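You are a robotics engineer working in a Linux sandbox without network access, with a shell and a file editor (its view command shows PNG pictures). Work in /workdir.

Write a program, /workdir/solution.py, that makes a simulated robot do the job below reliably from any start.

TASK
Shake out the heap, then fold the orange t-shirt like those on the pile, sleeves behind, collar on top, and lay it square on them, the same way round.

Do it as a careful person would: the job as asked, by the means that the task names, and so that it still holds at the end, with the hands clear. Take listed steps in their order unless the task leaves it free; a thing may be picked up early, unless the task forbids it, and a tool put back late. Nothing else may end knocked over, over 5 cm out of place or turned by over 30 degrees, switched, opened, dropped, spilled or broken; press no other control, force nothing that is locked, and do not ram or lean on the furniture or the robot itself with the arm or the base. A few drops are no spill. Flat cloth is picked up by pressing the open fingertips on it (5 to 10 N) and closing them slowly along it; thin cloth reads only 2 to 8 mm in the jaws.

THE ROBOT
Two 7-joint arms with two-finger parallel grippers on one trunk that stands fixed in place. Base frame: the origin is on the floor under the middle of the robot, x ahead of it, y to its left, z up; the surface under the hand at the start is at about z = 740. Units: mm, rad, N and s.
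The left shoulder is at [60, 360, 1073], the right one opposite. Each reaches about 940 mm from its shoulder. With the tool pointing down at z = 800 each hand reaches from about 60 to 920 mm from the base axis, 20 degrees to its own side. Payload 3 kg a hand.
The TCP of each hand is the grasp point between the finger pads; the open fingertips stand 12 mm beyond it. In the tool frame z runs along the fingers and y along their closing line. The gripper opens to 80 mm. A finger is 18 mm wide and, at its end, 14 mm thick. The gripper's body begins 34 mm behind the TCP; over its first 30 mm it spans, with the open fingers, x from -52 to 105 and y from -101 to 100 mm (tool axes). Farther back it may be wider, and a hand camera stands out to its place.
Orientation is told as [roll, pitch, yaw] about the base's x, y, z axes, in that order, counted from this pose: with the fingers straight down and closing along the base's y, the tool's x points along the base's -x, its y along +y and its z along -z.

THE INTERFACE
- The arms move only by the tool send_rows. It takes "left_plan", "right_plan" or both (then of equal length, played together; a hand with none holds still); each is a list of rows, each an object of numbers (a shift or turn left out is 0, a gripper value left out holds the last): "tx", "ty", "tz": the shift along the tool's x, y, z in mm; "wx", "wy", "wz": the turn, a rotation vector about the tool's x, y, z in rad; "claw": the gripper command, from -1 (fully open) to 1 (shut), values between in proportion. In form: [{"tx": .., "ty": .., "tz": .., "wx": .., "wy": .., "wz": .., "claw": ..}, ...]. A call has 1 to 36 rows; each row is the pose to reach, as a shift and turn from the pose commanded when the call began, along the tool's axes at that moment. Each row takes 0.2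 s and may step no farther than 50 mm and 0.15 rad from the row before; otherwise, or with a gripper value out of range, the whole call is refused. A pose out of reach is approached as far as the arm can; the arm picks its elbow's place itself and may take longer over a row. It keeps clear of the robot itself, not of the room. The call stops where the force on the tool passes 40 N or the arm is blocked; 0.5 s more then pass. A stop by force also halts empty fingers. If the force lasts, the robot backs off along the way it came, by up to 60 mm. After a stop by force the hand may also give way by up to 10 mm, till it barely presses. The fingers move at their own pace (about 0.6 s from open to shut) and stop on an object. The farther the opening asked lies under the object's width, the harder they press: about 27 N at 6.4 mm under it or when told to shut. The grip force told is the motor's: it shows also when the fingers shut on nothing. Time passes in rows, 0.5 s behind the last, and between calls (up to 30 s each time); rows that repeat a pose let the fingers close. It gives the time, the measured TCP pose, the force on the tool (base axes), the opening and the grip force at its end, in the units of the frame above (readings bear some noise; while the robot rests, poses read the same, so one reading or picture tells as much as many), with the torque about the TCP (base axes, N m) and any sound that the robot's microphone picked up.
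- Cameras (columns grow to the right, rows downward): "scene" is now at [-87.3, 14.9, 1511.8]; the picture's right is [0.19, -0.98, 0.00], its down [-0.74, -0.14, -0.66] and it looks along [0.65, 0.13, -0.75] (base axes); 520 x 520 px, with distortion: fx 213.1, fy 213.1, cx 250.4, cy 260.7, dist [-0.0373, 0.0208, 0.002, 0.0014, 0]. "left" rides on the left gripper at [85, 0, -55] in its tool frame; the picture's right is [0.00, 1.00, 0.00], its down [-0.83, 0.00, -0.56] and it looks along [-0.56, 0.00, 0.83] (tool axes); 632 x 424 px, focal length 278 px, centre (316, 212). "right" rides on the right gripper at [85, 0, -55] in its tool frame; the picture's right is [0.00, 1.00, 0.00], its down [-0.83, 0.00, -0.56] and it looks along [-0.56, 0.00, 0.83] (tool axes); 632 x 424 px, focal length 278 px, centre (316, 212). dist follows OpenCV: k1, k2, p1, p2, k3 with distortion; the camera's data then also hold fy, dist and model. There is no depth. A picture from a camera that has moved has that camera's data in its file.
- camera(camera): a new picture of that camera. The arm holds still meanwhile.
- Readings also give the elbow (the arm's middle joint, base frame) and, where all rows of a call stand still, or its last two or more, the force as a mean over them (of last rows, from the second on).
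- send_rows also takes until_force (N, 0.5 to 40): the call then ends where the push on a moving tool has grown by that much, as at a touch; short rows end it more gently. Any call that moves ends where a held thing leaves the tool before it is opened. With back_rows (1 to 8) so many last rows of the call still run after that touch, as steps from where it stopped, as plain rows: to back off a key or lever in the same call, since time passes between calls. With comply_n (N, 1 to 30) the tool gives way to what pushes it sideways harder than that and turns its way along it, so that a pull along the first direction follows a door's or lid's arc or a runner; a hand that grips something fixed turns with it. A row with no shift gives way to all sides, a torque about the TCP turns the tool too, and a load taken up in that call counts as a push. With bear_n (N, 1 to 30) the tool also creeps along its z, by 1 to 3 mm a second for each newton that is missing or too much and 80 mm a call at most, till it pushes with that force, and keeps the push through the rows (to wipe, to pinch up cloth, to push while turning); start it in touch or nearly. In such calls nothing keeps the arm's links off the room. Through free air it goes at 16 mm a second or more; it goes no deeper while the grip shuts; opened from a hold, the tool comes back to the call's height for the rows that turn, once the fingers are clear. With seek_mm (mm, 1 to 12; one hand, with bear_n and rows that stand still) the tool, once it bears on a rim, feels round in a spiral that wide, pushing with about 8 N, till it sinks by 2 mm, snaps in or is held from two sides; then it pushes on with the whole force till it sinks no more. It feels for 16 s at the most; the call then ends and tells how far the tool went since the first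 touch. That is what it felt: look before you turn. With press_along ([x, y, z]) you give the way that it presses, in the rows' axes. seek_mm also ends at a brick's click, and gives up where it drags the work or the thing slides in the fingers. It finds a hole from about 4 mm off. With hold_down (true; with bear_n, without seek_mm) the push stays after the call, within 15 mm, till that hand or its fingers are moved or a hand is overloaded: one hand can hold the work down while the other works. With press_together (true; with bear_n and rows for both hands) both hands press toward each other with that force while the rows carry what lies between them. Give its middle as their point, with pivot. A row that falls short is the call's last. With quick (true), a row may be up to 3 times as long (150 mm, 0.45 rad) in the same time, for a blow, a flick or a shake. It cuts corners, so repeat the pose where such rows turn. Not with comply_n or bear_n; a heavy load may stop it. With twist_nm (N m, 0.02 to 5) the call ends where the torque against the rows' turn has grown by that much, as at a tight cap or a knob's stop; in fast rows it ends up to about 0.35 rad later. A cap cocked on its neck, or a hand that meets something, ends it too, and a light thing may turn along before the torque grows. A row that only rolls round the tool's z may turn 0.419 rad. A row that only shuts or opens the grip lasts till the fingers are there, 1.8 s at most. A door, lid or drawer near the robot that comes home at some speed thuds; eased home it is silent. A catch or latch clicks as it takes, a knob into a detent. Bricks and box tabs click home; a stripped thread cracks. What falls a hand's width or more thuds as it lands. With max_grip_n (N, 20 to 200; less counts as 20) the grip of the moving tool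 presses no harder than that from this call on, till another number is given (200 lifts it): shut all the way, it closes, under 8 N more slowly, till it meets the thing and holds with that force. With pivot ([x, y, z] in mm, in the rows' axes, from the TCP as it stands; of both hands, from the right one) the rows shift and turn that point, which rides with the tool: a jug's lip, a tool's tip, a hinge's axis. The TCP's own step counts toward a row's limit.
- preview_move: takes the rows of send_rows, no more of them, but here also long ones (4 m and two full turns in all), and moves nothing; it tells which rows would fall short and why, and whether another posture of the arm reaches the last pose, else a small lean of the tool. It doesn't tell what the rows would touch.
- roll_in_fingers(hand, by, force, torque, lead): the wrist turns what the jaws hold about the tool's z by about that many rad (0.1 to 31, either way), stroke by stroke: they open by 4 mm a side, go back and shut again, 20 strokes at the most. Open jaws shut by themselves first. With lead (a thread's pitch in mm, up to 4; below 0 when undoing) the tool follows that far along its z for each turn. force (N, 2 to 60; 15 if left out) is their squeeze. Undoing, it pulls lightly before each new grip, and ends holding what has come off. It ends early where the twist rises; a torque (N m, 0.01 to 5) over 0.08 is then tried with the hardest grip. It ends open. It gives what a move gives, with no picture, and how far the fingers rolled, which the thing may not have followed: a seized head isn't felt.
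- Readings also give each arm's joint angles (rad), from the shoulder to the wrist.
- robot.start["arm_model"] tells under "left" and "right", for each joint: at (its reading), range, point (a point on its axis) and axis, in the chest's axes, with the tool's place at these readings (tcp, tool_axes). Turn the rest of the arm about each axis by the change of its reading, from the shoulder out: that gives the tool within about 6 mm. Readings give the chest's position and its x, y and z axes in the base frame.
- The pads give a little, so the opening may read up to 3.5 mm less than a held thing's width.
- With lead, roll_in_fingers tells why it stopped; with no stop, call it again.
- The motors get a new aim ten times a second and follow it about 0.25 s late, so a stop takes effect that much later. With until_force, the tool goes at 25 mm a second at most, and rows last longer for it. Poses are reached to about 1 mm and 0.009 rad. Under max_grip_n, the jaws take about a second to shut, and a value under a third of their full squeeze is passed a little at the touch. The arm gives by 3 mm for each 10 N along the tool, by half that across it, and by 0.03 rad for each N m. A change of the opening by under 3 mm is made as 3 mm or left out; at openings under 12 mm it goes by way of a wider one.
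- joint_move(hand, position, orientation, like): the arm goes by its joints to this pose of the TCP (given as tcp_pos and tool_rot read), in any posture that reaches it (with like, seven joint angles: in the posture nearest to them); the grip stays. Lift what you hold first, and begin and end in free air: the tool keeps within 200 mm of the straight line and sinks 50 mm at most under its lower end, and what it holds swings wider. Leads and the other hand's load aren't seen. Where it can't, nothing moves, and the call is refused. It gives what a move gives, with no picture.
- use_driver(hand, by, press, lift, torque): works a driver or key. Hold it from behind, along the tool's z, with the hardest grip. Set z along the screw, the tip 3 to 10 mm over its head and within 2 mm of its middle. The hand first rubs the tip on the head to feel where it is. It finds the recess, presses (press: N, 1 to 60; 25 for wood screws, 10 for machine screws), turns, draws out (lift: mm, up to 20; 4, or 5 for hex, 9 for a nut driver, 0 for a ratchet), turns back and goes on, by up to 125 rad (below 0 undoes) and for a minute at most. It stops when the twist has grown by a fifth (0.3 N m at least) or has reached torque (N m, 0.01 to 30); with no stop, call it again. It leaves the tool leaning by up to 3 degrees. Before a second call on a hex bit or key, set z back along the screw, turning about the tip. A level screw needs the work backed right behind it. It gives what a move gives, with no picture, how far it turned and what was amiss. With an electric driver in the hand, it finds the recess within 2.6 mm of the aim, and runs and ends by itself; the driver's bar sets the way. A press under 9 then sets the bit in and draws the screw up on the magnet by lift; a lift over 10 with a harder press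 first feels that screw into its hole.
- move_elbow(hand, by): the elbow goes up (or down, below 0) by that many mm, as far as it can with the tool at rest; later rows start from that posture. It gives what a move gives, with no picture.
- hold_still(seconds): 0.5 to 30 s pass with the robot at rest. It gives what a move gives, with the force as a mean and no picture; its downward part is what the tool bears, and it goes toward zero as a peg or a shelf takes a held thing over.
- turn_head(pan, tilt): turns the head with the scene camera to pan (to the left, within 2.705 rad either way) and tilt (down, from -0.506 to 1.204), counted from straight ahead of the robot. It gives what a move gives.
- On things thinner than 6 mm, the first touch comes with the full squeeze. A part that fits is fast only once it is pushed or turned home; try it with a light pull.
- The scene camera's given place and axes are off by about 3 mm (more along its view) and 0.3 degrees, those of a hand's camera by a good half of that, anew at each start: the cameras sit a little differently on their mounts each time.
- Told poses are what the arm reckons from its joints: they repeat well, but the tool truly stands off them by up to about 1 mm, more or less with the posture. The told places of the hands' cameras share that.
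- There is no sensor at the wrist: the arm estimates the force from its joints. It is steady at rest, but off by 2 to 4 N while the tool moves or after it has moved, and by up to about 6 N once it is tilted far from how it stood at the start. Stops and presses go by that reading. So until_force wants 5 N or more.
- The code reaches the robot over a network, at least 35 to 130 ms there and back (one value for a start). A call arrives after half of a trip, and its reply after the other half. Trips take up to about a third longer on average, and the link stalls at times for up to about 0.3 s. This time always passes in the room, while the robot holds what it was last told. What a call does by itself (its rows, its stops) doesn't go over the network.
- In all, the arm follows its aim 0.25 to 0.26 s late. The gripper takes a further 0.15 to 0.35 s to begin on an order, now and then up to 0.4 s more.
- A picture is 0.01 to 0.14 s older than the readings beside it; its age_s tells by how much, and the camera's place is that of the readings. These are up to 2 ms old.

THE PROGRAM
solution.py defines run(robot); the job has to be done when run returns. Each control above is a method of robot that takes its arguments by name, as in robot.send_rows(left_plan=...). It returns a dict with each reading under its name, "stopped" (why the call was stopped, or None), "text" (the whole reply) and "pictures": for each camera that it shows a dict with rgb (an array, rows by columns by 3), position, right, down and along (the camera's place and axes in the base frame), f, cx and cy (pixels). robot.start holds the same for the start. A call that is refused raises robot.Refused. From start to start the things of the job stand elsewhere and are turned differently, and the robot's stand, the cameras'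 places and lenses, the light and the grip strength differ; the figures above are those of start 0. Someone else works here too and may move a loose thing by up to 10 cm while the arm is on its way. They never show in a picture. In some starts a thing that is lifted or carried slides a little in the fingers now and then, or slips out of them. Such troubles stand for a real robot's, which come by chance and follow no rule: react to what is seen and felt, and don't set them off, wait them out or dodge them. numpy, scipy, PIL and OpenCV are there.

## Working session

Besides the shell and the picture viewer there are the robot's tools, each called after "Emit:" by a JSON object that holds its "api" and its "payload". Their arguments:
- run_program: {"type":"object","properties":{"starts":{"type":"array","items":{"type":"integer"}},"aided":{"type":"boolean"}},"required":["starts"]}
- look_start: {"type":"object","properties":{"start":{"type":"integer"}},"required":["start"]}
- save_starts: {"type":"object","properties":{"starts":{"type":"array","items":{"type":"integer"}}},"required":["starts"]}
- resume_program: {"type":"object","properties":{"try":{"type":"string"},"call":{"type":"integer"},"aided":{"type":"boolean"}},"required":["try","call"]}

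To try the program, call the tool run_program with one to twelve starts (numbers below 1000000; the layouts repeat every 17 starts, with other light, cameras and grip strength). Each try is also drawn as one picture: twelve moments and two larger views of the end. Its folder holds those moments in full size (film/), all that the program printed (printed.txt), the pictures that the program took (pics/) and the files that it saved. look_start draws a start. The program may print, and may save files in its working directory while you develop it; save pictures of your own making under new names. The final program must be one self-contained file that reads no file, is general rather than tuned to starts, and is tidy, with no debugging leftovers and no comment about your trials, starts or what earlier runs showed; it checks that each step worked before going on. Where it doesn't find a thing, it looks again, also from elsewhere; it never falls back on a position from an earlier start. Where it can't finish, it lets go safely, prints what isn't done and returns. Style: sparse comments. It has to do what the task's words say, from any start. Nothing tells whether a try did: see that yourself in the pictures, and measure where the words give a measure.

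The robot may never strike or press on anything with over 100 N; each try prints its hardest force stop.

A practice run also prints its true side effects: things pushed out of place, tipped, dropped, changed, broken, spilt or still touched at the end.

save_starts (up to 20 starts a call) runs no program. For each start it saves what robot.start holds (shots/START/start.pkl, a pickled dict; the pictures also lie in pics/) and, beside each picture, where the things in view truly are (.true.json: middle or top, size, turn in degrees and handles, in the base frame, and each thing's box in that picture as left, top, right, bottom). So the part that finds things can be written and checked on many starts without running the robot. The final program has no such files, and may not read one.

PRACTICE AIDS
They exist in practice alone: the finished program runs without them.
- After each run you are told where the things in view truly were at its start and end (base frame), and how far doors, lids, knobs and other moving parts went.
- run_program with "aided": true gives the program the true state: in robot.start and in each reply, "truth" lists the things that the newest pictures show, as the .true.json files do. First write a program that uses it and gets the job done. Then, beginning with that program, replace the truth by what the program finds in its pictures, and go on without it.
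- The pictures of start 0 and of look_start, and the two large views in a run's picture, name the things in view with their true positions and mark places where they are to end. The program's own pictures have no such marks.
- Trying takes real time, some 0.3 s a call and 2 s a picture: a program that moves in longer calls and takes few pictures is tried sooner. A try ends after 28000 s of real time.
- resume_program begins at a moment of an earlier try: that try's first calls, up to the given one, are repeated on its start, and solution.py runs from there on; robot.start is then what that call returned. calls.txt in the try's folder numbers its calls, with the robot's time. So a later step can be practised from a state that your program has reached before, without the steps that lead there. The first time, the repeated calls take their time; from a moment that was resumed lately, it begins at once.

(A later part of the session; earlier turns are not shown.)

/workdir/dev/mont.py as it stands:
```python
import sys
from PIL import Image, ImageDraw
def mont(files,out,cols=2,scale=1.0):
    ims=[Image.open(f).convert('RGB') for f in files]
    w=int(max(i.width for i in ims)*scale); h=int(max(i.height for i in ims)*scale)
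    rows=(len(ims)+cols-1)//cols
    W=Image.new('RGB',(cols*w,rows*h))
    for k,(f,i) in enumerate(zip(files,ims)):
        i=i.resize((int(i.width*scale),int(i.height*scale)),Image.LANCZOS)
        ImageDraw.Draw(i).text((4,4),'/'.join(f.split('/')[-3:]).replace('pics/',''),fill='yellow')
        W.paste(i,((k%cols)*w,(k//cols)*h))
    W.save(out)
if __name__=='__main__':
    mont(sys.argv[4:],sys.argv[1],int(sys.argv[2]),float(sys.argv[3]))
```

View /workdir/v/a.png

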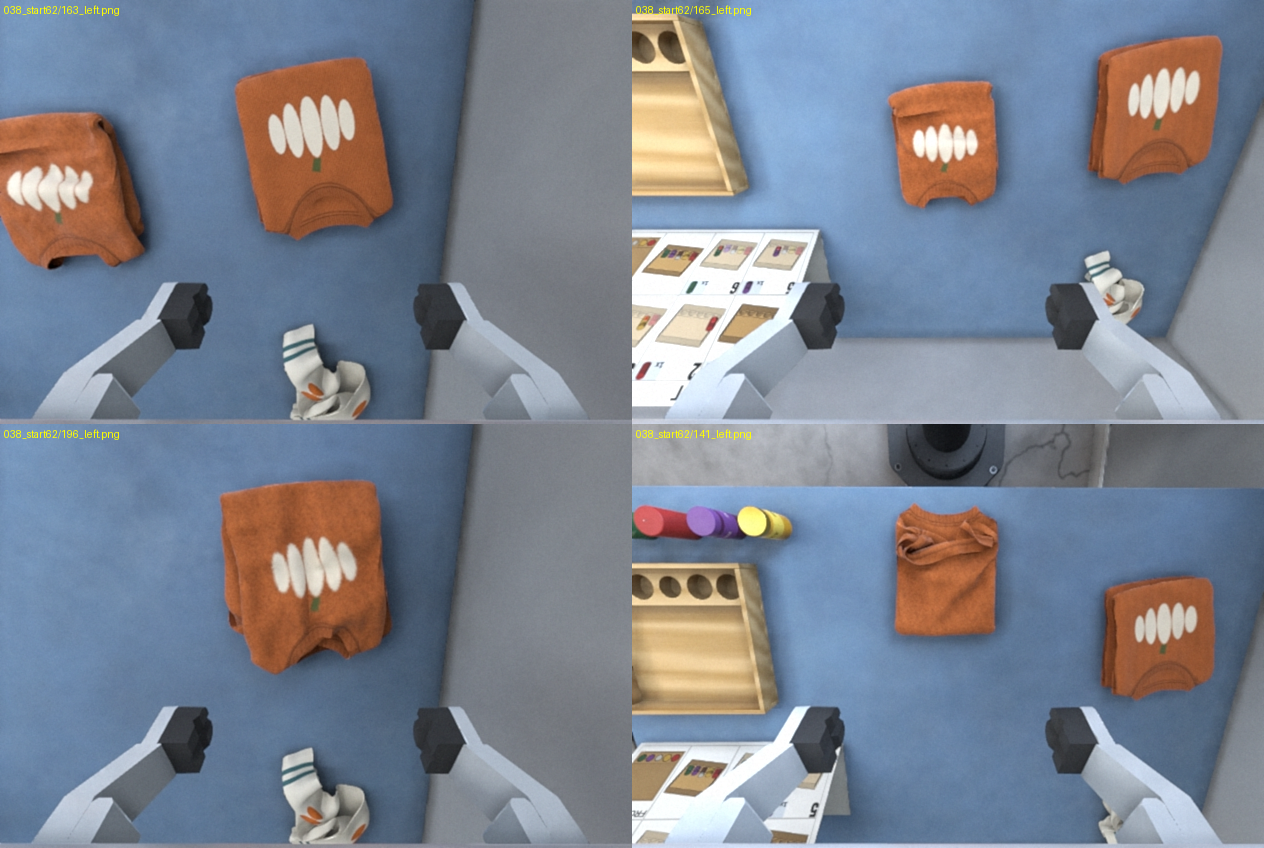

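View /workdir/v/b.png

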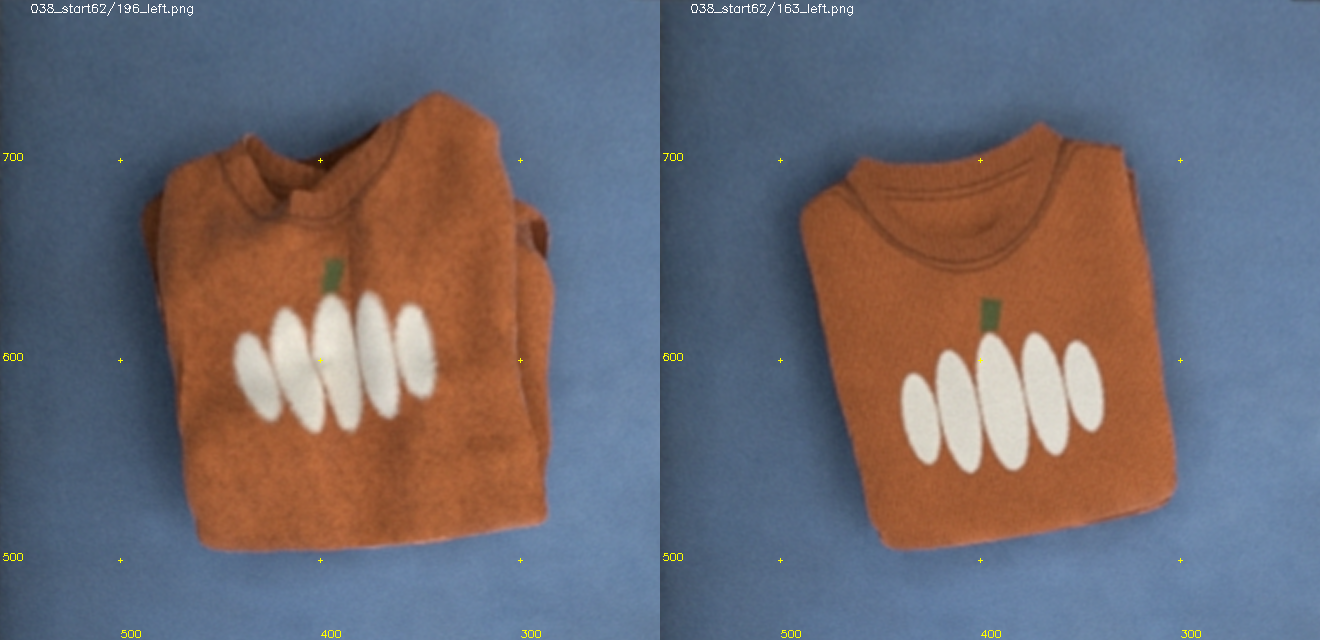

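```bash
cd /workdir; for r in 034 035 036; do echo == $r; grep -E "bear_n|^[0-9]+ send_rows" runs/${r}_start62/log.txt | grep -vE "w(7[0-9]|80)\.[0-9] g[0-9]+ Fz-?[0-9]+ Ey-?[0-9]+ q-?[0-9.]+ r" | cut -c1-170; done; sed -n 140,152p runs/038_start62/calls.txt | cut -c1-300
```

```text
== 034
3 send_rows  t=203.5 real=729 l:[585, -9, 840] y-1.61 p0.00 w39.9 g0 Fz0 Ey286 q0.5 r:[520, -292, 930] y1.57 p-0.75 w79.6 g0 Fz0 Ey-332 q-1.1 
4 send_rows  t=204.6 real=731 l:[585, -8, 794] y-1.61 p0.00 w39.9 g0 Fz-2 Ey277 q0.5 r:[520, -292, 930] y1.57 p-0.75 w79.6 g0 Fz1 Ey-332 q-1.1 
5 send_rows {'until_force': 13} t=206.4 real=739 l:[584, -9, 764] y-1.61 p0.00 w39.9 g0 Fz-0 Ey271 q0.4 r:[520, -292, 930] y1.57 p-0.75 w79.6 g0 Fz1 Ey-332 q-1.1 
6 send_rows {'bear_n': 11} t=207.7 real=750 l:[585, -9, 756] y-1.61 p-0.00 w40.1 g1 Fz11 Ey270 q0.4 r:[519, -292, 930] y1.57 p-0.75 w79.6 g0 Fz0 Ey-332 q-1.1 
7 send_rows {'bear_n': 11, 'max_grip_n': 60} t=209.5 real=764 l:[569, -8, 756] y-1.61 p-0.01 w8.0 g6 Fz11 Ey271 q0.4 r:[520, -292, 930] y1.57 p-0.75 w79.6 g0 Fz0 Ey-332 q
8 send_rows {'bear_n': 11} t=210.7 real=775 l:[569, -8, 756] y-1.61 p-0.01 w8.0 g6 Fz11 Ey271 q0.4 r:[520, -292, 930] y1.57 p-0.75 w79.6 g0 Fz0 Ey-332 q-1.1 
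10 send_rows  t=211.9 real=788 l:[552, -6, 814] y-1.61 p0.01 w7.6 g5 Fz-2 Ey282 q0.5 r:[520, -292, 930] y1.57 p-0.75 w79.6 g0 Fz1 Ey-332 q-1.1 
12 send_rows  t=213.2 real=799 l:[509, -6, 899] y-1.61 p0.01 w7.6 g5 Fz-2 Ey298 q0.6 r:[520, -292, 930] y1.57 p-0.75 w79.6 g0 Fz1 Ey-332 q-1.1 
14 send_rows  t=214.5 real=810 l:[492, -4, 965] y-1.61 p-0.00 w7.6 g4 Fz-0 Ey304 q0.7 r:[519, -292, 930] y1.57 p-0.75 w79.6 g0 Fz1 Ey-332 q-1.1 
16 send_rows  t=215.6 real=819 l:[478, -4, 1030] y-1.61 p-0.00 w7.6 g5 Fz-1 Ey305 q0.7 r:[520, -292, 930] y1.57 p-0.75 w79.6 g0 Fz1 Ey-332 q-1.1 
19 send_rows  t=218.8 real=840 l:[735, 421, 1036] y-1.38 p0.00 w7.1 g4 Fz-1 Ey412 q0.4 r:[520, -292, 930] y1.57 p-0.75 w79.6 g0 Fz0 Ey-332 q-1.1 
20 send_rows  t=222.0 real=856 l:[734, 421, 1035] y-1.38 p0.00 w7.1 g5 Fz-3 Ey412 q0.4 r:[681, 61, 930] y1.57 p-0.75 w79.6 g0 Fz-1 Ey-159 q-0.7 
23 send_rows  t=223.2 real=865 l:[727, 420, 993] y-1.37 p-0.01 w7.1 g4 Fz-2 Ey415 q0.4 r:[681, 61, 930] y1.57 p-0.75 w79.6 g0 Fz-1 Ey-159 q-0.7 
25 send_rows  t=224.5 real=875 l:[668, 409, 938] y-1.38 p0.00 w7.1 g4 Fz2 Ey409 q0.4 r:[681, 61, 930] y1.57 p-0.75 w79.6 g0 Fz-1 Ey-159 q-0.7 
27 send_rows  t=226.2 real=888 l:[589, 393, 863] y-1.38 p0.00 w7.1 g4 Fz-2 Ey404 q0.4 r:[681, 61, 930] y1.57 p-0.75 w79.6 g0 Fz-1 Ey-159 q-0.7 
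29 send_rows  t=227.5 real=903 l:[544, 382, 811] y-1.37 p-0.01 w7.3 g4 Fz-2 Ey406 q0.3 r:[681, 61, 930] y1.57 p-0.75 w79.6 g0 Fz-1 Ey-159 q-0.7 
31 send_rows  t=228.8 real=916 l:[544, 382, 811] y-1.37 p-0.01 w36.3 g0 Fz-2 Ey407 q0.3 r:[681, 61, 930] y1.57 p-0.75 w79.6 g0 Fz-1 Ey-159 q-0.7 
32 send_rows  t=229.9 real=923 l:[544, 383, 894] y-1.37 p0.00 w36.3 g0 Fz-2 Ey382 q0.4 r:[680, 61, 930] y1.57 p-0.75 w79.6 g0 Fz-0 Ey-159 q-0.7 
34 send_rows  t=234.2 real=928 l:[544, 383, 895] y-1.37 p0.00 w36.3 g0 Fz-2 Ey382 q0.4 r:[441, -340, 1080] y-0.00 p0.00 w79.6 g0 Fz-2 Ey-164 q-2.3 
== 035
5 send_rows  t=204.5 real=13 l:[587, 55, 849] y-1.61 p0.00 w39.9 g0 Fz-2 Ey342 q0.7 r:[582, -72, 850] y1.53 p0.00 w39.7 g0 Fz-0 Ey-273 q0.1 
7 send_rows  t=205.8 real=16 l:[588, 54, 795] y-1.61 p0.00 w39.9 g0 Fz-1 Ey337 q0.6 r:[583, -70, 794] y1.53 p0.00 w39.7 g0 Fz0 Ey-261 q0.1 
8 send_rows {'until_force': 12} t=207.7 real=28 l:[588, 55, 764] y-1.61 p0.00 w39.9 g0 Fz1 Ey331 q0.6 r:[582, -72, 764] y1.53 p0.00 w39.7 g0 Fz1 Ey-255 q0.1 
9 send_rows {'bear_n': 10} t=208.9 real=39 l:[588, 55, 760] y-1.61 p0.00 w39.9 g0 Fz7 Ey331 q0.6 r:[583, -72, 761] y1.53 p-0.00 w39.9 g0 Fz7 Ey-255 q0.1 
10 send_rows {'bear_n': 10, 'max_grip_n': 60} t=211.2 real=63 l:[570, 55, 760] y-1.61 p0.00 w6.7 g24 Fz10 Ey330 q0.6 r:[566, -71, 761] y1.52 p-0.00 w8.2 g13 Fz10 Ey-253 q
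11 send_rows {'bear_n': 10} t=212.4 real=75 l:[570, 55, 760] y-1.61 p0.00 w6.7 g25 Fz10 Ey330 q0.6 r:[566, -71, 761] y1.52 p-0.00 w8.2 g13 Fz10 Ey-253 q0.1 
12 send_rows  t=215.7 real=112 l:[479, 60, 986] y-1.61 p-0.00 w6.7 g24 Fz-0 Ey347 q1.5 r:[475, -68, 984] y1.53 p0.00 w7.8 g13 Fz-1 Ey-313 q0.2 
15 send_rows  t=219.1 real=145 l:[748, 136, 989] y-1.47 p0.01 w6.7 g24 Fz-1 Ey407 q1.2 r:[760, 10, 990] y1.67 p-0.02 w7.8 g12 Fz-1 Ey-230 q0.2 
17 send_rows  t=222.2 real=197 l:[559, 114, 766] y-1.48 p-0.00 w6.7 g24 Fz3 Ey478 q1.1 r:[569, -9, 766] y1.67 p-0.00 w8.0 g12 Fz2 Ey-232 q0.1 
18 send_rows  t=224.6 real=239 l:[559, 114, 765] y-1.47 p0.00 w35.7 g0 Fz-2 Ey478 q1.1 r:[566, -8, 765] y1.67 p-0.00 w35.9 g0 Fz0 Ey-232 q0.1 
20 send_rows  t=227.5 real=263 l:[557, 114, 848] y-1.47 p-0.00 w35.7 g0 Fz-2 Ey334 q0.5 r:[567, -8, 849] y1.67 p-0.00 w35.9 g0 Fz-3 Ey-252 q0.2 
27 send_rows  t=240.7 real=279 l:[644, 135, 849] y0.01 p0.00 w39.9 g0 Fz-0 Ey300 q0.2 r:[440, -339, 1080] y-0.00 p0.01 w79.8 g0 Fz-2 Ey-363 q0.0 
29 send_rows  t=242.1 real=284 l:[645, 136, 795] y0.01 p0.00 w39.9 g0 Fz-1 Ey293 q0.2 r:[440, -339, 1080] y-0.00 p0.01 w79.8 g0 Fz-2 Ey-363 q0.0 
30 send_rows {'until_force': 13} t=243.9 real=295 l:[644, 136, 765] y0.01 p0.00 w39.9 g0 Fz3 Ey289 q0.1 r:[440, -339, 1080] y-0.00 p0.01 w79.8 g0 Fz-2 Ey-363 q0.0 
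31 send_rows {'bear_n': 11} t=245.1 real=304 l:[645, 136, 763] y0.02 p-0.01 w39.9 g0 Fz8 Ey289 q0.1 r:[440, -339, 1080] y-0.00 p0.01 w79.8 g0 Fz-2 Ey-363 q0.0 
32 send_rows {'bear_n': 11, 'max_grip_n': 60} t=246.9 real=318 l:[646, 118, 762] y0.02 p-0.01 w6.3 g15 Fz12 Ey280 q0.1 r:[440, -339, 1080] y-0.00 p0.01 w79.8 g0 Fz-3 Ey-3
33 send_rows {'bear_n': 11} t=248.1 real=328 l:[647, 118, 762] y0.02 p-0.01 w6.3 g15 Fz12 Ey280 q0.1 r:[440, -339, 1080] y-0.00 p0.01 w79.8 g0 Fz-3 Ey-363 q0.0 
34 send_rows  t=251.5 real=355 l:[646, 118, 762] y0.02 p-0.01 w6.3 g15 Fz9 Ey280 q0.1 r:[401, 28, 928] y0.91 p-0.70 w79.8 g0 Fz1 Ey-270 q0.1 
36 send_rows  t=253.8 real=372 l:[638, 208, 845] y0.20 p0.01 w5.5 g30 Fz-1 Ey320 q0.1 r:[401, 29, 928] y0.91 p-0.70 w79.8 g0 Fz-0 Ey-270 q0.1 
38 send_rows  t=255.5 real=384 l:[623, 297, 855] y0.21 p-0.00 w5.5 g30 Fz-0 Ey348 q0.1 r:[401, 28, 928] y0.91 p-0.70 w79.8 g0 Fz-1 Ey-270 q0.1 
40 send_rows  t=257.0 real=398 l:[608, 366, 855] y0.20 p-0.00 w5.5 g30 Fz-2 Ey369 q0.1 r:[401, 28, 928] y0.91 p-0.70 w79.8 g0 Fz-1 Ey-270 q0.1 
42 send_rows  t=258.3 real=409 l:[599, 415, 845] y0.20 p0.01 w5.5 g31 Fz-1 Ey384 q0.0 r:[401, 28, 928] y0.91 p-0.70 w79.8 g0 Fz-0 Ey-270 q0.1 
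44 send_rows  t=259.6 real=423 l:[592, 451, 809] y0.20 p-0.00 w5.5 g30 Fz-1 Ey400 q0.0 r:[401, 28, 928] y0.91 p-0.70 w79.8 g0 Fz-0 Ey-270 q0.1 
46 send_rows  t=260.9 real=436 l:[592, 451, 808] y0.20 p-0.00 w45.4 g0 Fz0 Ey399 q0.0 r:[401, 29, 928] y0.91 p-0.70 w79.8 g0 Fz-0 Ey-270 q0.1 
47 send_rows  t=262.7 real=444 l:[591, 451, 890] y0.20 p-0.00 w45.6 g0 Fz-1 Ey389 q0.0 r:[401, 28, 928] y0.91 p-0.70 w79.8 g0 Fz0 Ey-270 q0.1 
49 send_rows  t=265.4 real=447 l:[592, 452, 891] y0.20 p-0.00 w45.6 g0 Fz-2 Ey389 q0.0 r:[439, -341, 1079] y-0.00 p0.00 w79.8 g0 Fz0 Ey-367 q-0.0 
== 036
2 send_rows  t=252.2 real=335 l:[646, 118, 762] y0.02 p-0.01 w6.3 g16 Fz10 Ey280 q0.1 r:[561, -132, 1000] y1.58 p0.00 w79.8 g0 Fz-1 Ey-316 q0.1 
3 send_rows  t=254.2 real=351 l:[644, 139, 834] y0.02 p0.00 w5.5 g30 Fz-2 Ey297 q0.2 r:[561, -132, 1000] y1.58 p0.00 w79.8 g0 Fz-1 Ey-316 q0.1 
5 send_rows  t=255.7 real=363 l:[721, 140, 840] y0.02 p0.00 w5.5 g30 Fz1 Ey294 q0.1 r:[561, -132, 1000] y1.58 p0.00 w79.8 g0 Fz-1 Ey-316 q0.1 
7 send_rows  t=257.2 real=375 l:[779, 140, 839] y0.03 p0.00 w5.5 g30 Fz-2 Ey288 q0.1 r:[561, -132, 1000] y1.58 p0.00 w79.8 g0 Fz-2 Ey-316 q0.1 
9 send_rows  t=258.9 real=388 l:[660, 150, 840] y0.02 p0.00 w5.5 g30 Fz-1 Ey301 q0.1 r:[561, -132, 1000] y1.58 p0.00 w79.8 g0 Fz-1 Ey-316 q0.1 
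11 send_rows  t=260.2 real=398 l:[640, 209, 850] y0.20 p-0.00 w5.5 g30 Fz-0 Ey319 q0.1 r:[561, -132, 1000] y1.58 p0.00 w79.8 g0 Fz-1 Ey-316 q0.1 
13 send_rows  t=263.7 real=432 l:[590, 456, 861] y0.21 p0.00 w4.8 g30 Fz-0 Ey332 q-0.3 r:[561, -131, 1000] y1.58 p0.00 w79.8 g0 Fz-1 Ey-316 q0.1 
14 send_rows  t=266.1 real=453 l:[589, 457, 861] y0.20 p-0.01 w4.8 g30 Fz-1 Ey332 q-0.3 r:[400, 131, 930] y0.89 p-0.70 w79.8 g0 Fz-0 Ey-217 q0.3 
16 send_rows  t=267.4 real=466 l:[590, 456, 861] y0.20 p-0.01 w44.9 g0 Fz-0 Ey332 q-0.3 r:[401, 130, 930] y0.89 p-0.70 w79.8 g0 Fz-1 Ey-218 q0.3 
18 send_rows  t=268.5 real=472 l:[590, 456, 930] y0.20 p0.01 w44.9 g0 Fz-1 Ey339 q-0.3 r:[402, 130, 930] y0.89 p-0.70 w79.8 g0 Fz-1 Ey-218 q0.3 
20 send_rows  t=270.4 real=475 l:[609, 366, 989] y0.20 p-0.00 w44.9 g0 Fz-1 Ey357 q-0.1 r:[401, 130, 930] y0.89 p-0.70 w79.8 g0 Fz-0 Ey-218 q0.3 
21 send_rows  t=274.2 real=478 l:[609, 366, 990] y0.20 p-0.01 w44.9 g0 Fz-1 Ey357 q-0.1 r:[439, -340, 1080] y-0.00 p-0.01 w79.8 g0 Fz-2 Ey-189 q-2.4 
140 248.9 s preview_move
141 251.3 s send_rows
142 251.4 s camera
143 252.7 s send_rows
144 254.5 s send_rows
145 255.7 s send_rows
146 257.5 s send_rows
147 258.7 s send_rows
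148 259.8 s send_rows
149 265.0 s send_rows
150 266.7 s send_rows
151 268.8 s send_rows
152 273.0 s send_rows
```

```bash
cd /workdir; grep -h -A2 "max_grip_n" runs/03[23]_*/log.txt | grep -oE "^[0-9]+ |^--|w[0-9.]+ g[0-9]+" | tr '\n' ' ' | sed 's/-- /\n/g' | head -70
```

```text
21  w7.8 g12 w6.2 g6 22  w7.5 g11 w6.0 g6 23  w7.8 g10 w6.0 g6 
39  w2.1 g31 w2.6 g31 40  w2.1 g31 w2.6 g31 41  w2.1 g32 w2.6 g31 
56  w3.9 g4 w4.2 g4 57  w3.9 g5 w3.9 g4 58  w3.9 g5 w3.9 g4 
72  w4.2 g4 w2.3 g32 73  w2.9 g31 w2.3 g32 74  w2.9 g31 w2.3 g31 
88  w4.4 g5 w3.9 g4 89  w2.6 g31 w2.6 g31 90  w2.6 g31 w2.6 g31 
107  w6.0 g13 w80.1 g0 108  w4.9 g32 w80.1 g0 109  w4.9 g31 w80.1 g0 
21  w4.2 g35 w6.5 g6 22  w3.9 g35 w6.0 g4 23  w3.9 g35 w6.0 g4 
38  w2.6 g35 w2.1 g35 39  w2.6 g35 w2.1 g35 40  w2.9 g35 w2.1 g35 
56  w2.3 g35 w4.4 g12 57  w2.3 g35 w4.4 g13 58  w2.3 g35 w4.4 g12 
71  w4.4 g9 w3.1 g8 72  w4.2 g8 w3.1 g8 73  w4.4 g9 w3.1 g8 
87  w5.2 g9 w2.3 g35 88  w4.7 g7 w2.3 g35 89  w4.9 g7 w2.3 g35 
105  w6.2 g16 w79.6 g0 106  w6.0 g15 w79.6 g0 107  w6.0 g15 w79.6 g0 
21  w8.2 g1 w5.8 g11 22  w7.5 g1 w7.8 g1 23  w7.1 g0 w7.5 g0 
42  w79.9 g0 w7.8 g6 43  w79.9 g0 w7.1 g6 
58  w7.1 g3 w6.5 g6 59  w4.4 g26 w6.5 g5 60  w4.4 g25 w6.5 g5 
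76  w38.1 g0 w35.4 g0 
89  w4.1 g22 w4.1 g25 90  w3.7 g21 w4.1 g25 91  w3.7 g21 w4.1 g25 
107  w3.7 g23 w6.8 g10 108  w3.7 g22 w4.8 g25 109  w3.7 g22 w4.8 g25 
125  w6.1 g4 w3.7 g24 126  w4.1 g25 w3.4 g25 127  w4.1 g25 w3.4 g25 
144  w3.7 g9 w4.8 g7 145  w3.4 g9 w4.4 g7 146  w3.4 g9 w4.4 g7 
162  w4.1 g25 w4.4 g25 163  w3.7 g25 w4.1 g24 164  w3.7 g25 w4.1 g25 
21  w6.5 g8 w6.8 g5 22  w6.1 g6 w4.5 g40 23  w6.1 g6 w4.5 g39 
39  w5.7 g5 w2.5 g40 40  w3.4 g40 w2.5 g40 41  w3.4 g40 w2.5 g40 
57  w2.4 g40 w3.1 g4 58  w2.4 g40 w3.1 g5 59  w2.4 g39 w3.1 g4 
72  w2.4 g40 w3.4 g11 73  w2.4 g40 w3.4 g10 74  w2.4 g40 w3.4 g11 
99  w3.3 g39 w7.6 g6 100  w3.1 g38 w5.0 g40 101  w3.1 g38 w5.0 g40 
117  w3.4 g40 w3.1 g40 118  w3.4 g40 w3.1 g40 119  w3.4 g40 w3.1 g40 
135  w4.0 g40 w1.9 g40 136  w4.0 g40 w1.9 g40 
151  w5.5 g6 w2.5 g39 152  w5.1 g4 w2.5 g40 
167  w6.1 g6 w4.3 g4 168  w3.9 g39 w3.0 g40 
182  w3.9 g40 w3.4 g40 183  w3.9 g40 w3.4 g40 
21  w7.5 g3 w4.6 g29 22  w4.1 g35 w4.6 g29 23  w4.1 g35 w4.6 g29 
40  w2.7 g15 w2.7 g36 41  w2.6 g15 w2.6 g36 42  w2.7 g15 w2.7 g36 
58  w3.6 g33 w3.9 g36 59  w3.4 g32 w3.7 g36 60  w3.4 g32 w3.7 g36 
76  w2.7 g26 w4.4 g32 77  w2.7 g26 w4.4 g32 78  w2.7 g26 w4.4 g33 
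95  w3.7 g36 w2.0 g30 96  w3.7 g36 w2.0 g30 97  w3.7 g36 w2.2 g31 
113  w7.5 g4 w3.7 g36 114  w7.3 g4 w3.6 g36 115  w7.3 g4 w3.6 g36 
131  w6.8 g5 w3.2 g36 132  w2.6 g36 w3.2 g36 133  w2.6 g35 w3.4 g37 
149  w2.7 g36 w6.1 g5 150  w2.7 g36 w6.1 g5 151  w2.7 g36 w6.1 g5 
165  w3.9 g36 w5.3 g6 166  w3.7 g36 w4.9 g5 167  w3.7 g36 w4.9 g5 
190  w4.4 g30 w79.6 g0 191  w4.4 g30 w79.6 g0 
21  w4.8 g43 w4.4 g37 22  w4.8 g43 w4.4 g38 23  w4.8 g43 w4.4 g38 
40  w2.4 g43 w2.0 g44 41  w2.4 g43 w2.0 g43 42  w2.4 g43 w2.0 g43 
58  w2.4 g43 w2.0 g43 59  w2.4 g43 w2.0 g43 60  w2.4 g43 w2.0 g43 
73  w6.4 g5 w2.4 g43 74  w4.4 g43 w2.4 g43 75  w4.4 g43 w2.4 g43 
89  w5.6 g5 w5.2 g7 90  w3.6 g43 w5.2 g6 91  w3.6 g43 w5.2 g6 
107  w4.4 g43 w80.0 g0 108  w4.4 g43 w80.0 g0 109  w4.4 g44 w80.0 g0 
21  w6.5 g7 w5.0 g22 22  w6.1 g6 w5.0 g23 23  w6.1 g6 w5.0 g23 
40  w2.3 g23 w3.4 g23 41  w2.3 g23 w3.2 g23 42  w2.5 g22 w3.4 g23 
58  w2.3 g23 w2.9 g4 59  w2.3 g23 w2.5 g3 60  w2.3 g23 w2.5 g3 
80  w4.7 g23 w3.4 g23 81  w4.5 g23 w3.4 g23 82  w4.5 g23 w3.4 g23 
99  w7.7 g6 w7.7 g3 100  w7.6 g6 w4.3 g23 101  w7.6 g6 w4.3 g23 
117  w2.0 g24 w5.8 g3 118  w2.0 g23 w3.4 g23 119  w2.2 g23 w3.4 g23 
136  w3.1 g5 w5.6 g4 137  w2.9 g5 w4.7 g2 138  w2.9 g5 w4.7 g2 
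152  w4.7 g5 w4.7 g3 153  w4.7 g5 w2.2 g23 
21  w7.3 g4 w6.9 g4 22  w4.6 g35 w6.9 g3 23  w4.6 g35 w6.9 g3 
38  w3.3 g35 w2.6 g35 39  w3.3 g35 w2.6 g34 40  w3.3 g35 w2.6 g34 
55  w2.6 g4 w2.3 g35 56  w2.6 g4 w2.3 g34 57  w2.6 g4 w2.3 g36 
71  w4.3 g7 w2.6 g35 72  w4.3 g6 w2.6 g35 73  w4.3 g7 w2.6 g35 
87  w7.6 g14 w6.6 g8 88  w7.3 g13 w2.3 g35 89  w7.3 g14 w2.3 g35 
106  w7.3 g6 w79.9 g0 107  w4.0 g35 w79.9 g0 108  w4.0 g35 w79.9 g0 
19  w8.7 g2 w8.1 g2 20  w7.8 g3 w7.8 g2 21  w7.8 g2 w7.8 g2 
37  w4.6 g6 w4.3 g4 38  w4.3 g6 w2.6 g43 39  w4.6 g5 w2.6 g43 
55  w6.7 g6 w2.9 g43 56  w4.3 g43 w2.9 g43 57  w4.3 g43 w2.9 g43 
74  w3.5 g43 w3.8 g43 75  w3.5 g43 w3.8 g43 76  w3.5 g43 w3.8 g43 
92  w2.3 g43 w3.5 g43 93  w2.3 g43 w3.5 g43 94  w2.3 g43 w3.5 g43 
108  w5.5 g4 w5.5 g6 109  w2.9 g43 w5.2 g5 110  w2.9 g43 w5.2 g5 
132  w2.3 g42 w7.5 g7 133  w2.0 g42 w7.0 g5 134  w2.0 g41 w7.0 g4 
151  w3.2 g43 w4.3 g43 152  w3.2 g43 w4.3 g43 153  w3.2 g43 w4.3 g43 
169  w3.5 g43 w6.7 g9 170  w3.5 g43 w6.4 g8 171  w3.5 g43 w6.4 g8 
```

```bash
cd /workdir; grep -c max_grip runs/0{1,2,3}*/log.txt runs/0{0,1,2}*/printed.txt 2>/dev/null | grep -v ":0" | head -50; grep -n "max_grip" -r src_v1 src_v2 dev/*.py | cut -c1-220
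```

```text
runs/031_start37/log.txt:16
runs/032_start51/log.txt:6
runs/032_start52/log.txt:6
runs/032_start53/log.txt:9
runs/032_start54/log.txt:10
runs/032_start55/log.txt:10
runs/032_start56/log.txt:6
runs/032_start57/log.txt:8
runs/032_start58/log.txt:6
runs/032_start59/log.txt:10
runs/032_start60/log.txt:6
runs/032_start61/log.txt:6
runs/032_start62/log.txt:11
runs/033_start63/log.txt:6
runs/033_start64/log.txt:7
runs/033_start65/log.txt:6
runs/033_start66/log.txt:7
runs/033_start67/log.txt:4
runs/033_start70/log.txt:8
runs/033_start71/log.txt:4
runs/033_start72/log.txt:8
runs/033_start74/log.txt:8
runs/033_start76/log.txt:8
runs/033_start78/log.txt:6
runs/033_start79/log.txt:8
runs/034_start62/log.txt:1
runs/035_start62/log.txt:2
runs/038_start62/log.txt:3
src_v2/e_job.py:191:                   for hand, grip in grips.items()}, opening * (1 - shares), bear_n=force, max_grip_n=60)
dev/x2.py:10:                             ('rampmax', 35 * (1 - np.linspace(0, 1, 7)[1:]), {'max_grip_n': 60})):
dev/x2.py:18:            arms.play({h: [arms.pose(h)] * 2 for h in HANDS}, [0, 0], max_grip_n=60)
dev/x2.py:19:        arms.play({h: [placed(arms.pose(h), z=780)] for h in HANDS}, [35], max_grip_n=200)
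dev/x3.py:27:    arms.play({"left": [placed(arms.pose("left"), arms.pose("left")[:2] + s * g.shift) for s in shares]}, opening * (1 - shares), bear_n=force, max_grip_n=grip)
```

```bash
cd /workdir; ls runs/023_start17 runs/010_start0; for r in 023_start17 023_start18 023_start19 023_start20; do grep -h -E "bear_n" -A1 runs/$r/log.txt runs/$r/printed.txt 2>/dev/null | grep -oE "^[0-9]+ |^--|w[0-9.]+ g[0-9]+" | tr '\n' ' ' | sed 's/-- /\n/g' | head -12; done
```

```text
runs/010_start0:
calls.txt
film
film.png
pics
printed.txt
solution.py

runs/023_start17:
calls.txt
film
film.png
pics
printed.txt
solution.py
```

```bash
cd /workdir; cat dev/x2.py; ls runs/031_start37; cut -c1-200 runs/031_start37/log.txt | sed -n 1,80p
```

```text
LIMIT[0] = 110
def main(robot):
    arms = Arms(robot)
    arms.go({h: [pose((700, -90 + SIDE[h] * 110), 900, -SIDE[h] * QUARTER)] for h in HANDS}, 35)
    k = 0
    for rep in range(2):
      for name, ops, opt in (('ramp', 35 * (1 - np.linspace(0, 1, 7)[1:]), {}), ('ramp14', [30, 25, 20, 15, 0, 0], {}), ('direct', [0] * 4, {}),
                             ('rampmax', 35 * (1 - np.linspace(0, 1, 7)[1:]), {'max_grip_n': 60})):
        x = 760 - 60 * (k % 4); k += 1
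        log('>>', name)
        arms.go({h: [pose((x, -90 + SIDE[h] * 110), z, -SIDE[h] * QUARTER) for z in (780, 760)] for h in HANDS}, 35)
        arms.bear(HANDS, 7, 35)
        arms.play({h: [placed(arms.pose(h), arms.pose(h)[:2] + (0.3 * (j + 1), 0)) for j in range(len(ops))] for h in HANDS}, ops, bear_n=7, **opt)
        arms.go({h: [placed(arms.pose(h), z=775)] for h in HANDS})
        if name != 'rampmax':
            arms.play({h: [arms.pose(h)] * 2 for h in HANDS}, [0, 0], max_grip_n=60)
        arms.play({h: [placed(arms.pose(h), z=780)] for h in HANDS}, [35], max_grip_n=200)
calls.txt
film
film.png
log.txt
printed.txt
solution.py
1 send_rows  t=94.0 real=412 l:[699, 20, 901] y-1.57 p0.00 w35.4 g0 Fz-1 Ey276 q0.4 r:[700, -200, 902] y1.57 p0.00 w35.1 g0 Fz0 Ey-318 q0.1 
>> ramp
2 send_rows  t=95.6 real=415 l:[760, 20, 760] y-1.57 p-0.01 w35.4 g0 Fz1 Ey246 q0.3 r:[761, -200, 760] y1.57 p0.00 w35.1 g0 Fz0 Ey-307 q0.1 
3 send_rows {'bear_n': 7} t=96.7 real=422 l:[761, 19, 756] y-1.57 p-0.01 w35.4 g0 Fz5 Ey245 q0.3 r:[761, -200, 755] y1.57 p0.00 w35.1 g0 Fz7 Ey-307 q0.1 
4 send_rows {'bear_n': 7} t=109.3 real=483 l:[762, 19, 756] y-1.58 p-0.01 w6.1 g7 Fz7 Ey245 q0.3 r:[763, -199, 756] y1.57 p0.00 w3.2 g41 Fz6 Ey-307 q0.1 
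5 send_rows  t=111.4 real=495 l:[763, 20, 769] y-1.58 p-0.01 w2.9 g41 Fz0 Ey246 q0.3 r:[763, -200, 770] y1.57 p0.00 w3.2 g41 Fz1 Ey-308 q0.1 
6 send_rows {'max_grip_n': 60} t=112.4 real=502 l:[762, 20, 770] y-1.58 p-0.01 w2.9 g41 Fz0 Ey246 q0.3 r:[763, -200, 770] y1.57 p0.00 w3.2 g41 Fz1 Ey-308 q0.1 
7 send_rows {'max_grip_n': 200} t=113.7 real=508 l:[762, 20, 780] y-1.58 p-0.01 w35.1 g0 Fz-1 Ey247 q0.3 r:[762, -200, 780] y1.57 p0.00 w35.1 g0 Fz0 Ey-309 q0.1 
>> ramp14
8 send_rows  t=115.6 real=513 l:[700, 19, 760] y-1.57 p0.00 w35.1 g0 Fz-1 Ey259 q0.3 r:[701, -200, 759] y1.57 p-0.01 w35.1 g0 Fz0 Ey-311 q0.1 
9 send_rows {'bear_n': 7} t=116.8 real=519 l:[701, 19, 755] y-1.57 p0.00 w35.1 g0 Fz7 Ey258 q0.3 r:[701, -200, 755] y1.57 p-0.01 w35.1 g0 Fz6 Ey-311 q0.1 
10 send_rows {'bear_n': 7} t=124.3 real=553 l:[703, 19, 755] y-1.57 p0.01 w3.8 g7 Fz8 Ey257 q0.3 r:[703, -200, 755] y1.57 p-0.00 w4.1 g7 Fz7 Ey-311 q0.1 
11 send_rows  t=125.3 real=559 l:[702, 20, 770] y-1.57 p0.01 w3.8 g6 Fz-0 Ey259 q0.3 r:[703, -200, 772] y1.57 p-0.00 w4.1 g7 Fz1 Ey-312 q0.1 
12 send_rows {'max_grip_n': 60} t=126.2 real=563 l:[702, 19, 770] y-1.57 p0.01 w3.8 g6 Fz-0 Ey259 q0.3 r:[703, -200, 771] y1.57 p-0.00 w4.1 g7 Fz0 Ey-312 q0.1 
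13 send_rows {'max_grip_n': 200} t=127.5 real=568 l:[702, 20, 780] y-1.57 p0.01 w34.8 g0 Fz-0 Ey261 q0.3 r:[703, -200, 780] y1.57 p-0.00 w35.1 g0 Fz0 Ey-313 q0.1 
>> direct
14 send_rows  t=128.9 real=573 l:[640, 19, 759] y-1.57 p-0.00 w34.8 g0 Fz-1 Ey265 q0.3 r:[639, -200, 760] y1.57 p0.01 w35.1 g0 Fz1 Ey-311 q0.1 
15 send_rows {'bear_n': 7} t=130.0 real=577 l:[641, 19, 755] y-1.57 p-0.00 w34.8 g0 Fz8 Ey263 q0.3 r:[639, -200, 756] y1.57 p0.01 w35.1 g0 Fz2 Ey-310 q0.1 
16 send_rows {'bear_n': 7} t=132.6 real=590 l:[641, 18, 755] y-1.57 p-0.01 w2.3 g41 Fz7 Ey264 q0.3 r:[641, -200, 755] y1.57 p0.00 w3.5 g41 Fz8 Ey-311 q0.1 
17 send_rows  t=133.4 real=595 l:[641, 20, 771] y-1.57 p-0.01 w2.3 g41 Fz-1 Ey267 q0.3 r:[640, -200, 771] y1.57 p0.01 w3.5 g41 Fz-1 Ey-313 q0.1 
18 send_rows {'max_grip_n': 60} t=134.4 real=598 l:[641, 20, 771] y-1.57 p-0.01 w2.3 g41 Fz-1 Ey267 q0.3 r:[641, -200, 772] y1.57 p0.00 w3.5 g40 Fz0 Ey-313 q0.1 
19 send_rows {'max_grip_n': 200} t=135.7 real=603 l:[641, 20, 780] y-1.57 p-0.01 w35.1 g0 Fz-1 Ey268 q0.3 r:[641, -200, 780] y1.57 p0.00 w35.4 g0 Fz1 Ey-314 q0.1 
>> rampmax
20 send_rows  t=137.0 real=608 l:[580, 20, 760] y-1.57 p0.00 w35.1 g0 Fz-1 Ey265 q0.3 r:[580, -200, 760] y1.57 p0.00 w35.4 g0 Fz1 Ey-311 q0.1 
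21 send_rows {'bear_n': 7} t=138.2 real=612 l:[580, 19, 755] y-1.57 p0.00 w35.1 g0 Fz8 Ey264 q0.3 r:[580, -200, 755] y1.57 p0.00 w35.4 g0 Fz5 Ey-310 q0.1 
22 send_rows {'bear_n': 7, 'max_grip_n': 60} t=141.2 real=623 l:[582, 19, 755] y-1.57 p-0.00 w2.6 g41 Fz7 Ey263 q0.3 r:[583, -200, 755] y1.57 p0.00 w2.0 g41 Fz9 Ey-310 q0.1 
23 send_rows  t=142.1 real=628 l:[582, 20, 771] y-1.57 p0.00 w2.6 g41 Fz-2 Ey267 q0.3 r:[582, -200, 772] y1.57 p0.00 w2.0 g40 Fz0 Ey-314 q0.1 
24 send_rows {'max_grip_n': 200} t=143.4 real=632 l:[582, 20, 779] y-1.57 p0.00 w35.4 g0 Fz-1 Ey269 q0.3 r:[581, -200, 779] y1.57 p0.00 w35.1 g0 Fz-0 Ey-315 q0.1 
>> ramp
25 send_rows  t=145.3 real=640 l:[760, 19, 760] y-1.57 p0.00 w35.4 g0 Fz1 Ey244 q0.3 r:[761, -200, 760] y1.57 p-0.01 w35.1 g0 Fz0 Ey-314 q0.1 
26 send_rows {'bear_n': 7} t=146.4 real=644 l:[761, 19, 756] y-1.57 p0.00 w35.4 g0 Fz5 Ey243 q0.3 r:[761, -200, 755] y1.57 p-0.01 w35.1 g0 Fz4 Ey-314 q0.1 
27 send_rows {'bear_n': 7} t=154.4 real=680 l:[762, 19, 756] y-1.57 p-0.00 w5.5 g5 Fz6 Ey243 q0.3 r:[763, -199, 756] y1.57 p-0.01 w3.8 g41 Fz7 Ey-313 q0.1 
28 send_rows  t=155.7 real=687 l:[762, 19, 771] y-1.57 p-0.00 w3.2 g41 Fz-1 Ey245 q0.3 r:[762, -200, 771] y1.57 p-0.01 w3.8 g41 Fz0 Ey-314 q0.1 
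29 send_rows {'max_grip_n': 60} t=156.7 real=692 l:[762, 19, 770] y-1.57 p-0.00 w3.2 g40 Fz-1 Ey245 q0.3 r:[762, -200, 771] y1.57 p-0.01 w3.8 g41 Fz0 Ey-314 q0.1 
30 send_rows {'max_grip_n': 200} t=158.0 real=697 l:[762, 19, 780] y-1.57 p-0.00 w35.1 g0 Fz-1 Ey245 q0.3 r:[762, -200, 780] y1.57 p-0.01 w34.8 g0 Fz1 Ey-315 q0.1 
>> ramp14
31 send_rows  t=159.3 real=701 l:[699, 20, 760] y-1.57 p-0.00 w35.1 g0 Fz0 Ey259 q0.3 r:[700, -200, 760] y1.57 p0.00 w34.8 g0 Fz-0 Ey-316 q0.1 
32 send_rows {'bear_n': 7} t=160.5 real=705 l:[700, 20, 755] y-1.57 p-0.00 w35.1 g0 Fz6 Ey258 q0.3 r:[700, -200, 755] y1.57 p0.00 w35.1 g0 Fz7 Ey-315 q0.1 
33 send_rows {'bear_n': 7} t=168.9 real=745 l:[702, 20, 755] y-1.57 p0.00 w5.2 g5 Fz7 Ey257 q0.3 r:[702, -200, 755] y1.57 p0.00 w2.9 g41 Fz7 Ey-316 q0.1 
34 send_rows  t=170.4 real=753 l:[702, 21, 770] y-1.57 p0.00 w3.2 g41 Fz-1 Ey259 q0.3 r:[701, -200, 771] y1.57 p0.00 w2.9 g41 Fz2 Ey-317 q0.1 
35 send_rows {'max_grip_n': 60} t=171.4 real=756 l:[702, 21, 770] y-1.57 p0.00 w3.2 g41 Fz-1 Ey259 q0.3 r:[701, -200, 771] y1.57 p0.00 w2.9 g41 Fz2 Ey-317 q0.1 
36 send_rows {'max_grip_n': 200} t=172.7 real=761 l:[702, 21, 780] y-1.57 p0.00 w35.1 g0 Fz-2 Ey261 q0.3 r:[701, -200, 780] y1.57 p0.00 w34.8 g0 Fz0 Ey-318 q0.1 
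>> direct
37 send_rows  t=174.0 real=765 l:[639, 20, 760] y-1.57 p0.00 w35.1 g0 Fz-1 Ey263 q0.3 r:[640, -200, 760] y1.58 p0.00 w34.8 g0 Fz1 Ey-318 q0.1 
38 send_rows {'bear_n': 7} t=175.2 real=769 l:[640, 20, 755] y-1.57 p0.00 w35.4 g0 Fz7 Ey262 q0.3 r:[640, -200, 755] y1.58 p0.00 w34.8 g0 Fz6 Ey-317 q0.1 
39 send_rows {'bear_n': 7} t=178.2 real=782 l:[642, 19, 755] y-1.57 p0.00 w3.2 g41 Fz8 Ey262 q0.3 r:[642, -200, 755] y1.58 p0.00 w2.9 g42 Fz8 Ey-317 q0.1 
40 send_rows  t=179.1 real=787 l:[641, 20, 770] y-1.57 p0.00 w3.2 g41 Fz-1 Ey265 q0.3 r:[642, -200, 772] y1.58 p0.00 w2.9 g41 Fz0 Ey-319 q0.1 
41 send_rows {'max_grip_n': 60} t=180.1 real=790 l:[641, 20, 770] y-1.57 p0.00 w3.2 g41 Fz-1 Ey265 q0.3 r:[642, -200, 772] y1.58 p0.00 w2.9 g41 Fz0 Ey-319 q0.1 
42 send_rows {'max_grip_n': 200} t=181.4 real=794 l:[641, 20, 779] y-1.57 p0.00 w35.4 g0 Fz0 Ey266 q0.3 r:[642, -200, 780] y1.58 p0.00 w34.8 g0 Fz0 Ey-320 q0.2 
>> rampmax
43 send_rows  t=182.7 real=797 l:[579, 19, 761] y-1.57 p-0.01 w35.4 g0 Fz-0 Ey264 q0.3 r:[580, -200, 760] y1.57 p-0.00 w34.8 g0 Fz0 Ey-318 q0.2 
44 send_rows {'bear_n': 7} t=183.9 real=801 l:[580, 20, 755] y-1.57 p-0.01 w35.4 g0 Fz8 Ey263 q0.3 r:[580, -200, 755] y1.57 p-0.00 w34.8 g0 Fz6 Ey-317 q0.1 
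45 send_rows {'bear_n': 7, 'max_grip_n': 60} t=188.0 real=820 l:[582, 19, 755] y-1.57 p-0.01 w3.5 g41 Fz6 Ey263 q0.3 r:[582, -199, 755] y1.57 p-0.00 w3.2 g41 Fz7 Ey-317 q0.1 
46 send_rows  t=188.8 real=824 l:[581, 20, 771] y-1.57 p-0.00 w3.5 g41 Fz-1 Ey267 q0.3 r:[581, -200, 772] y1.57 p0.00 w3.2 g42 Fz-0 Ey-320 q0.2 
47 send_rows {'max_grip_n': 200} t=190.1 real=828 l:[582, 20, 781] y-1.57 p-0.01 w35.4 g0 Fz-1 Ey269 q0.3 r:[582, -200, 780] y1.57 p-0.00 w35.1 g0 Fz-0 Ey-321 q0.2 
```

```bash
cd /workdir; ls runs/035_start62/pics/*right.png runs/036_start62/pics/*right.png; python3 dev/mont.py v/a.png 3 0.8 $(ls runs/035_start62/pics/*right.png | tail -7) $(ls runs/036_start62/pics/*right.png | tail -2); python3 dev/fin.py v/b.png 3 runs/035_start62:-1 runs/036_start62:-1 runs/038_start62:-4
```

```text
runs/035_start62/pics/165_right.png
runs/035_start62/pics/168_right.png
runs/035_start62/pics/170_right.png
runs/035_start62/pics/172_right.png
runs/035_start62/pics/174_right.png
runs/035_start62/pics/176_right.png
runs/035_start62/pics/179_right.png
runs/036_start62/pics/170_right.png
runs/036_start62/pics/172_right.png
runs/036_start62/pics/174_right.png
runs/036_start62/pics/176_right.png
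runs/036_start62/pics/178_right.png
runs/036_start62/pics/182_right.png
runs/036_start62/pics/184_right.png
runs/036_start62/pics/186_right.png
```

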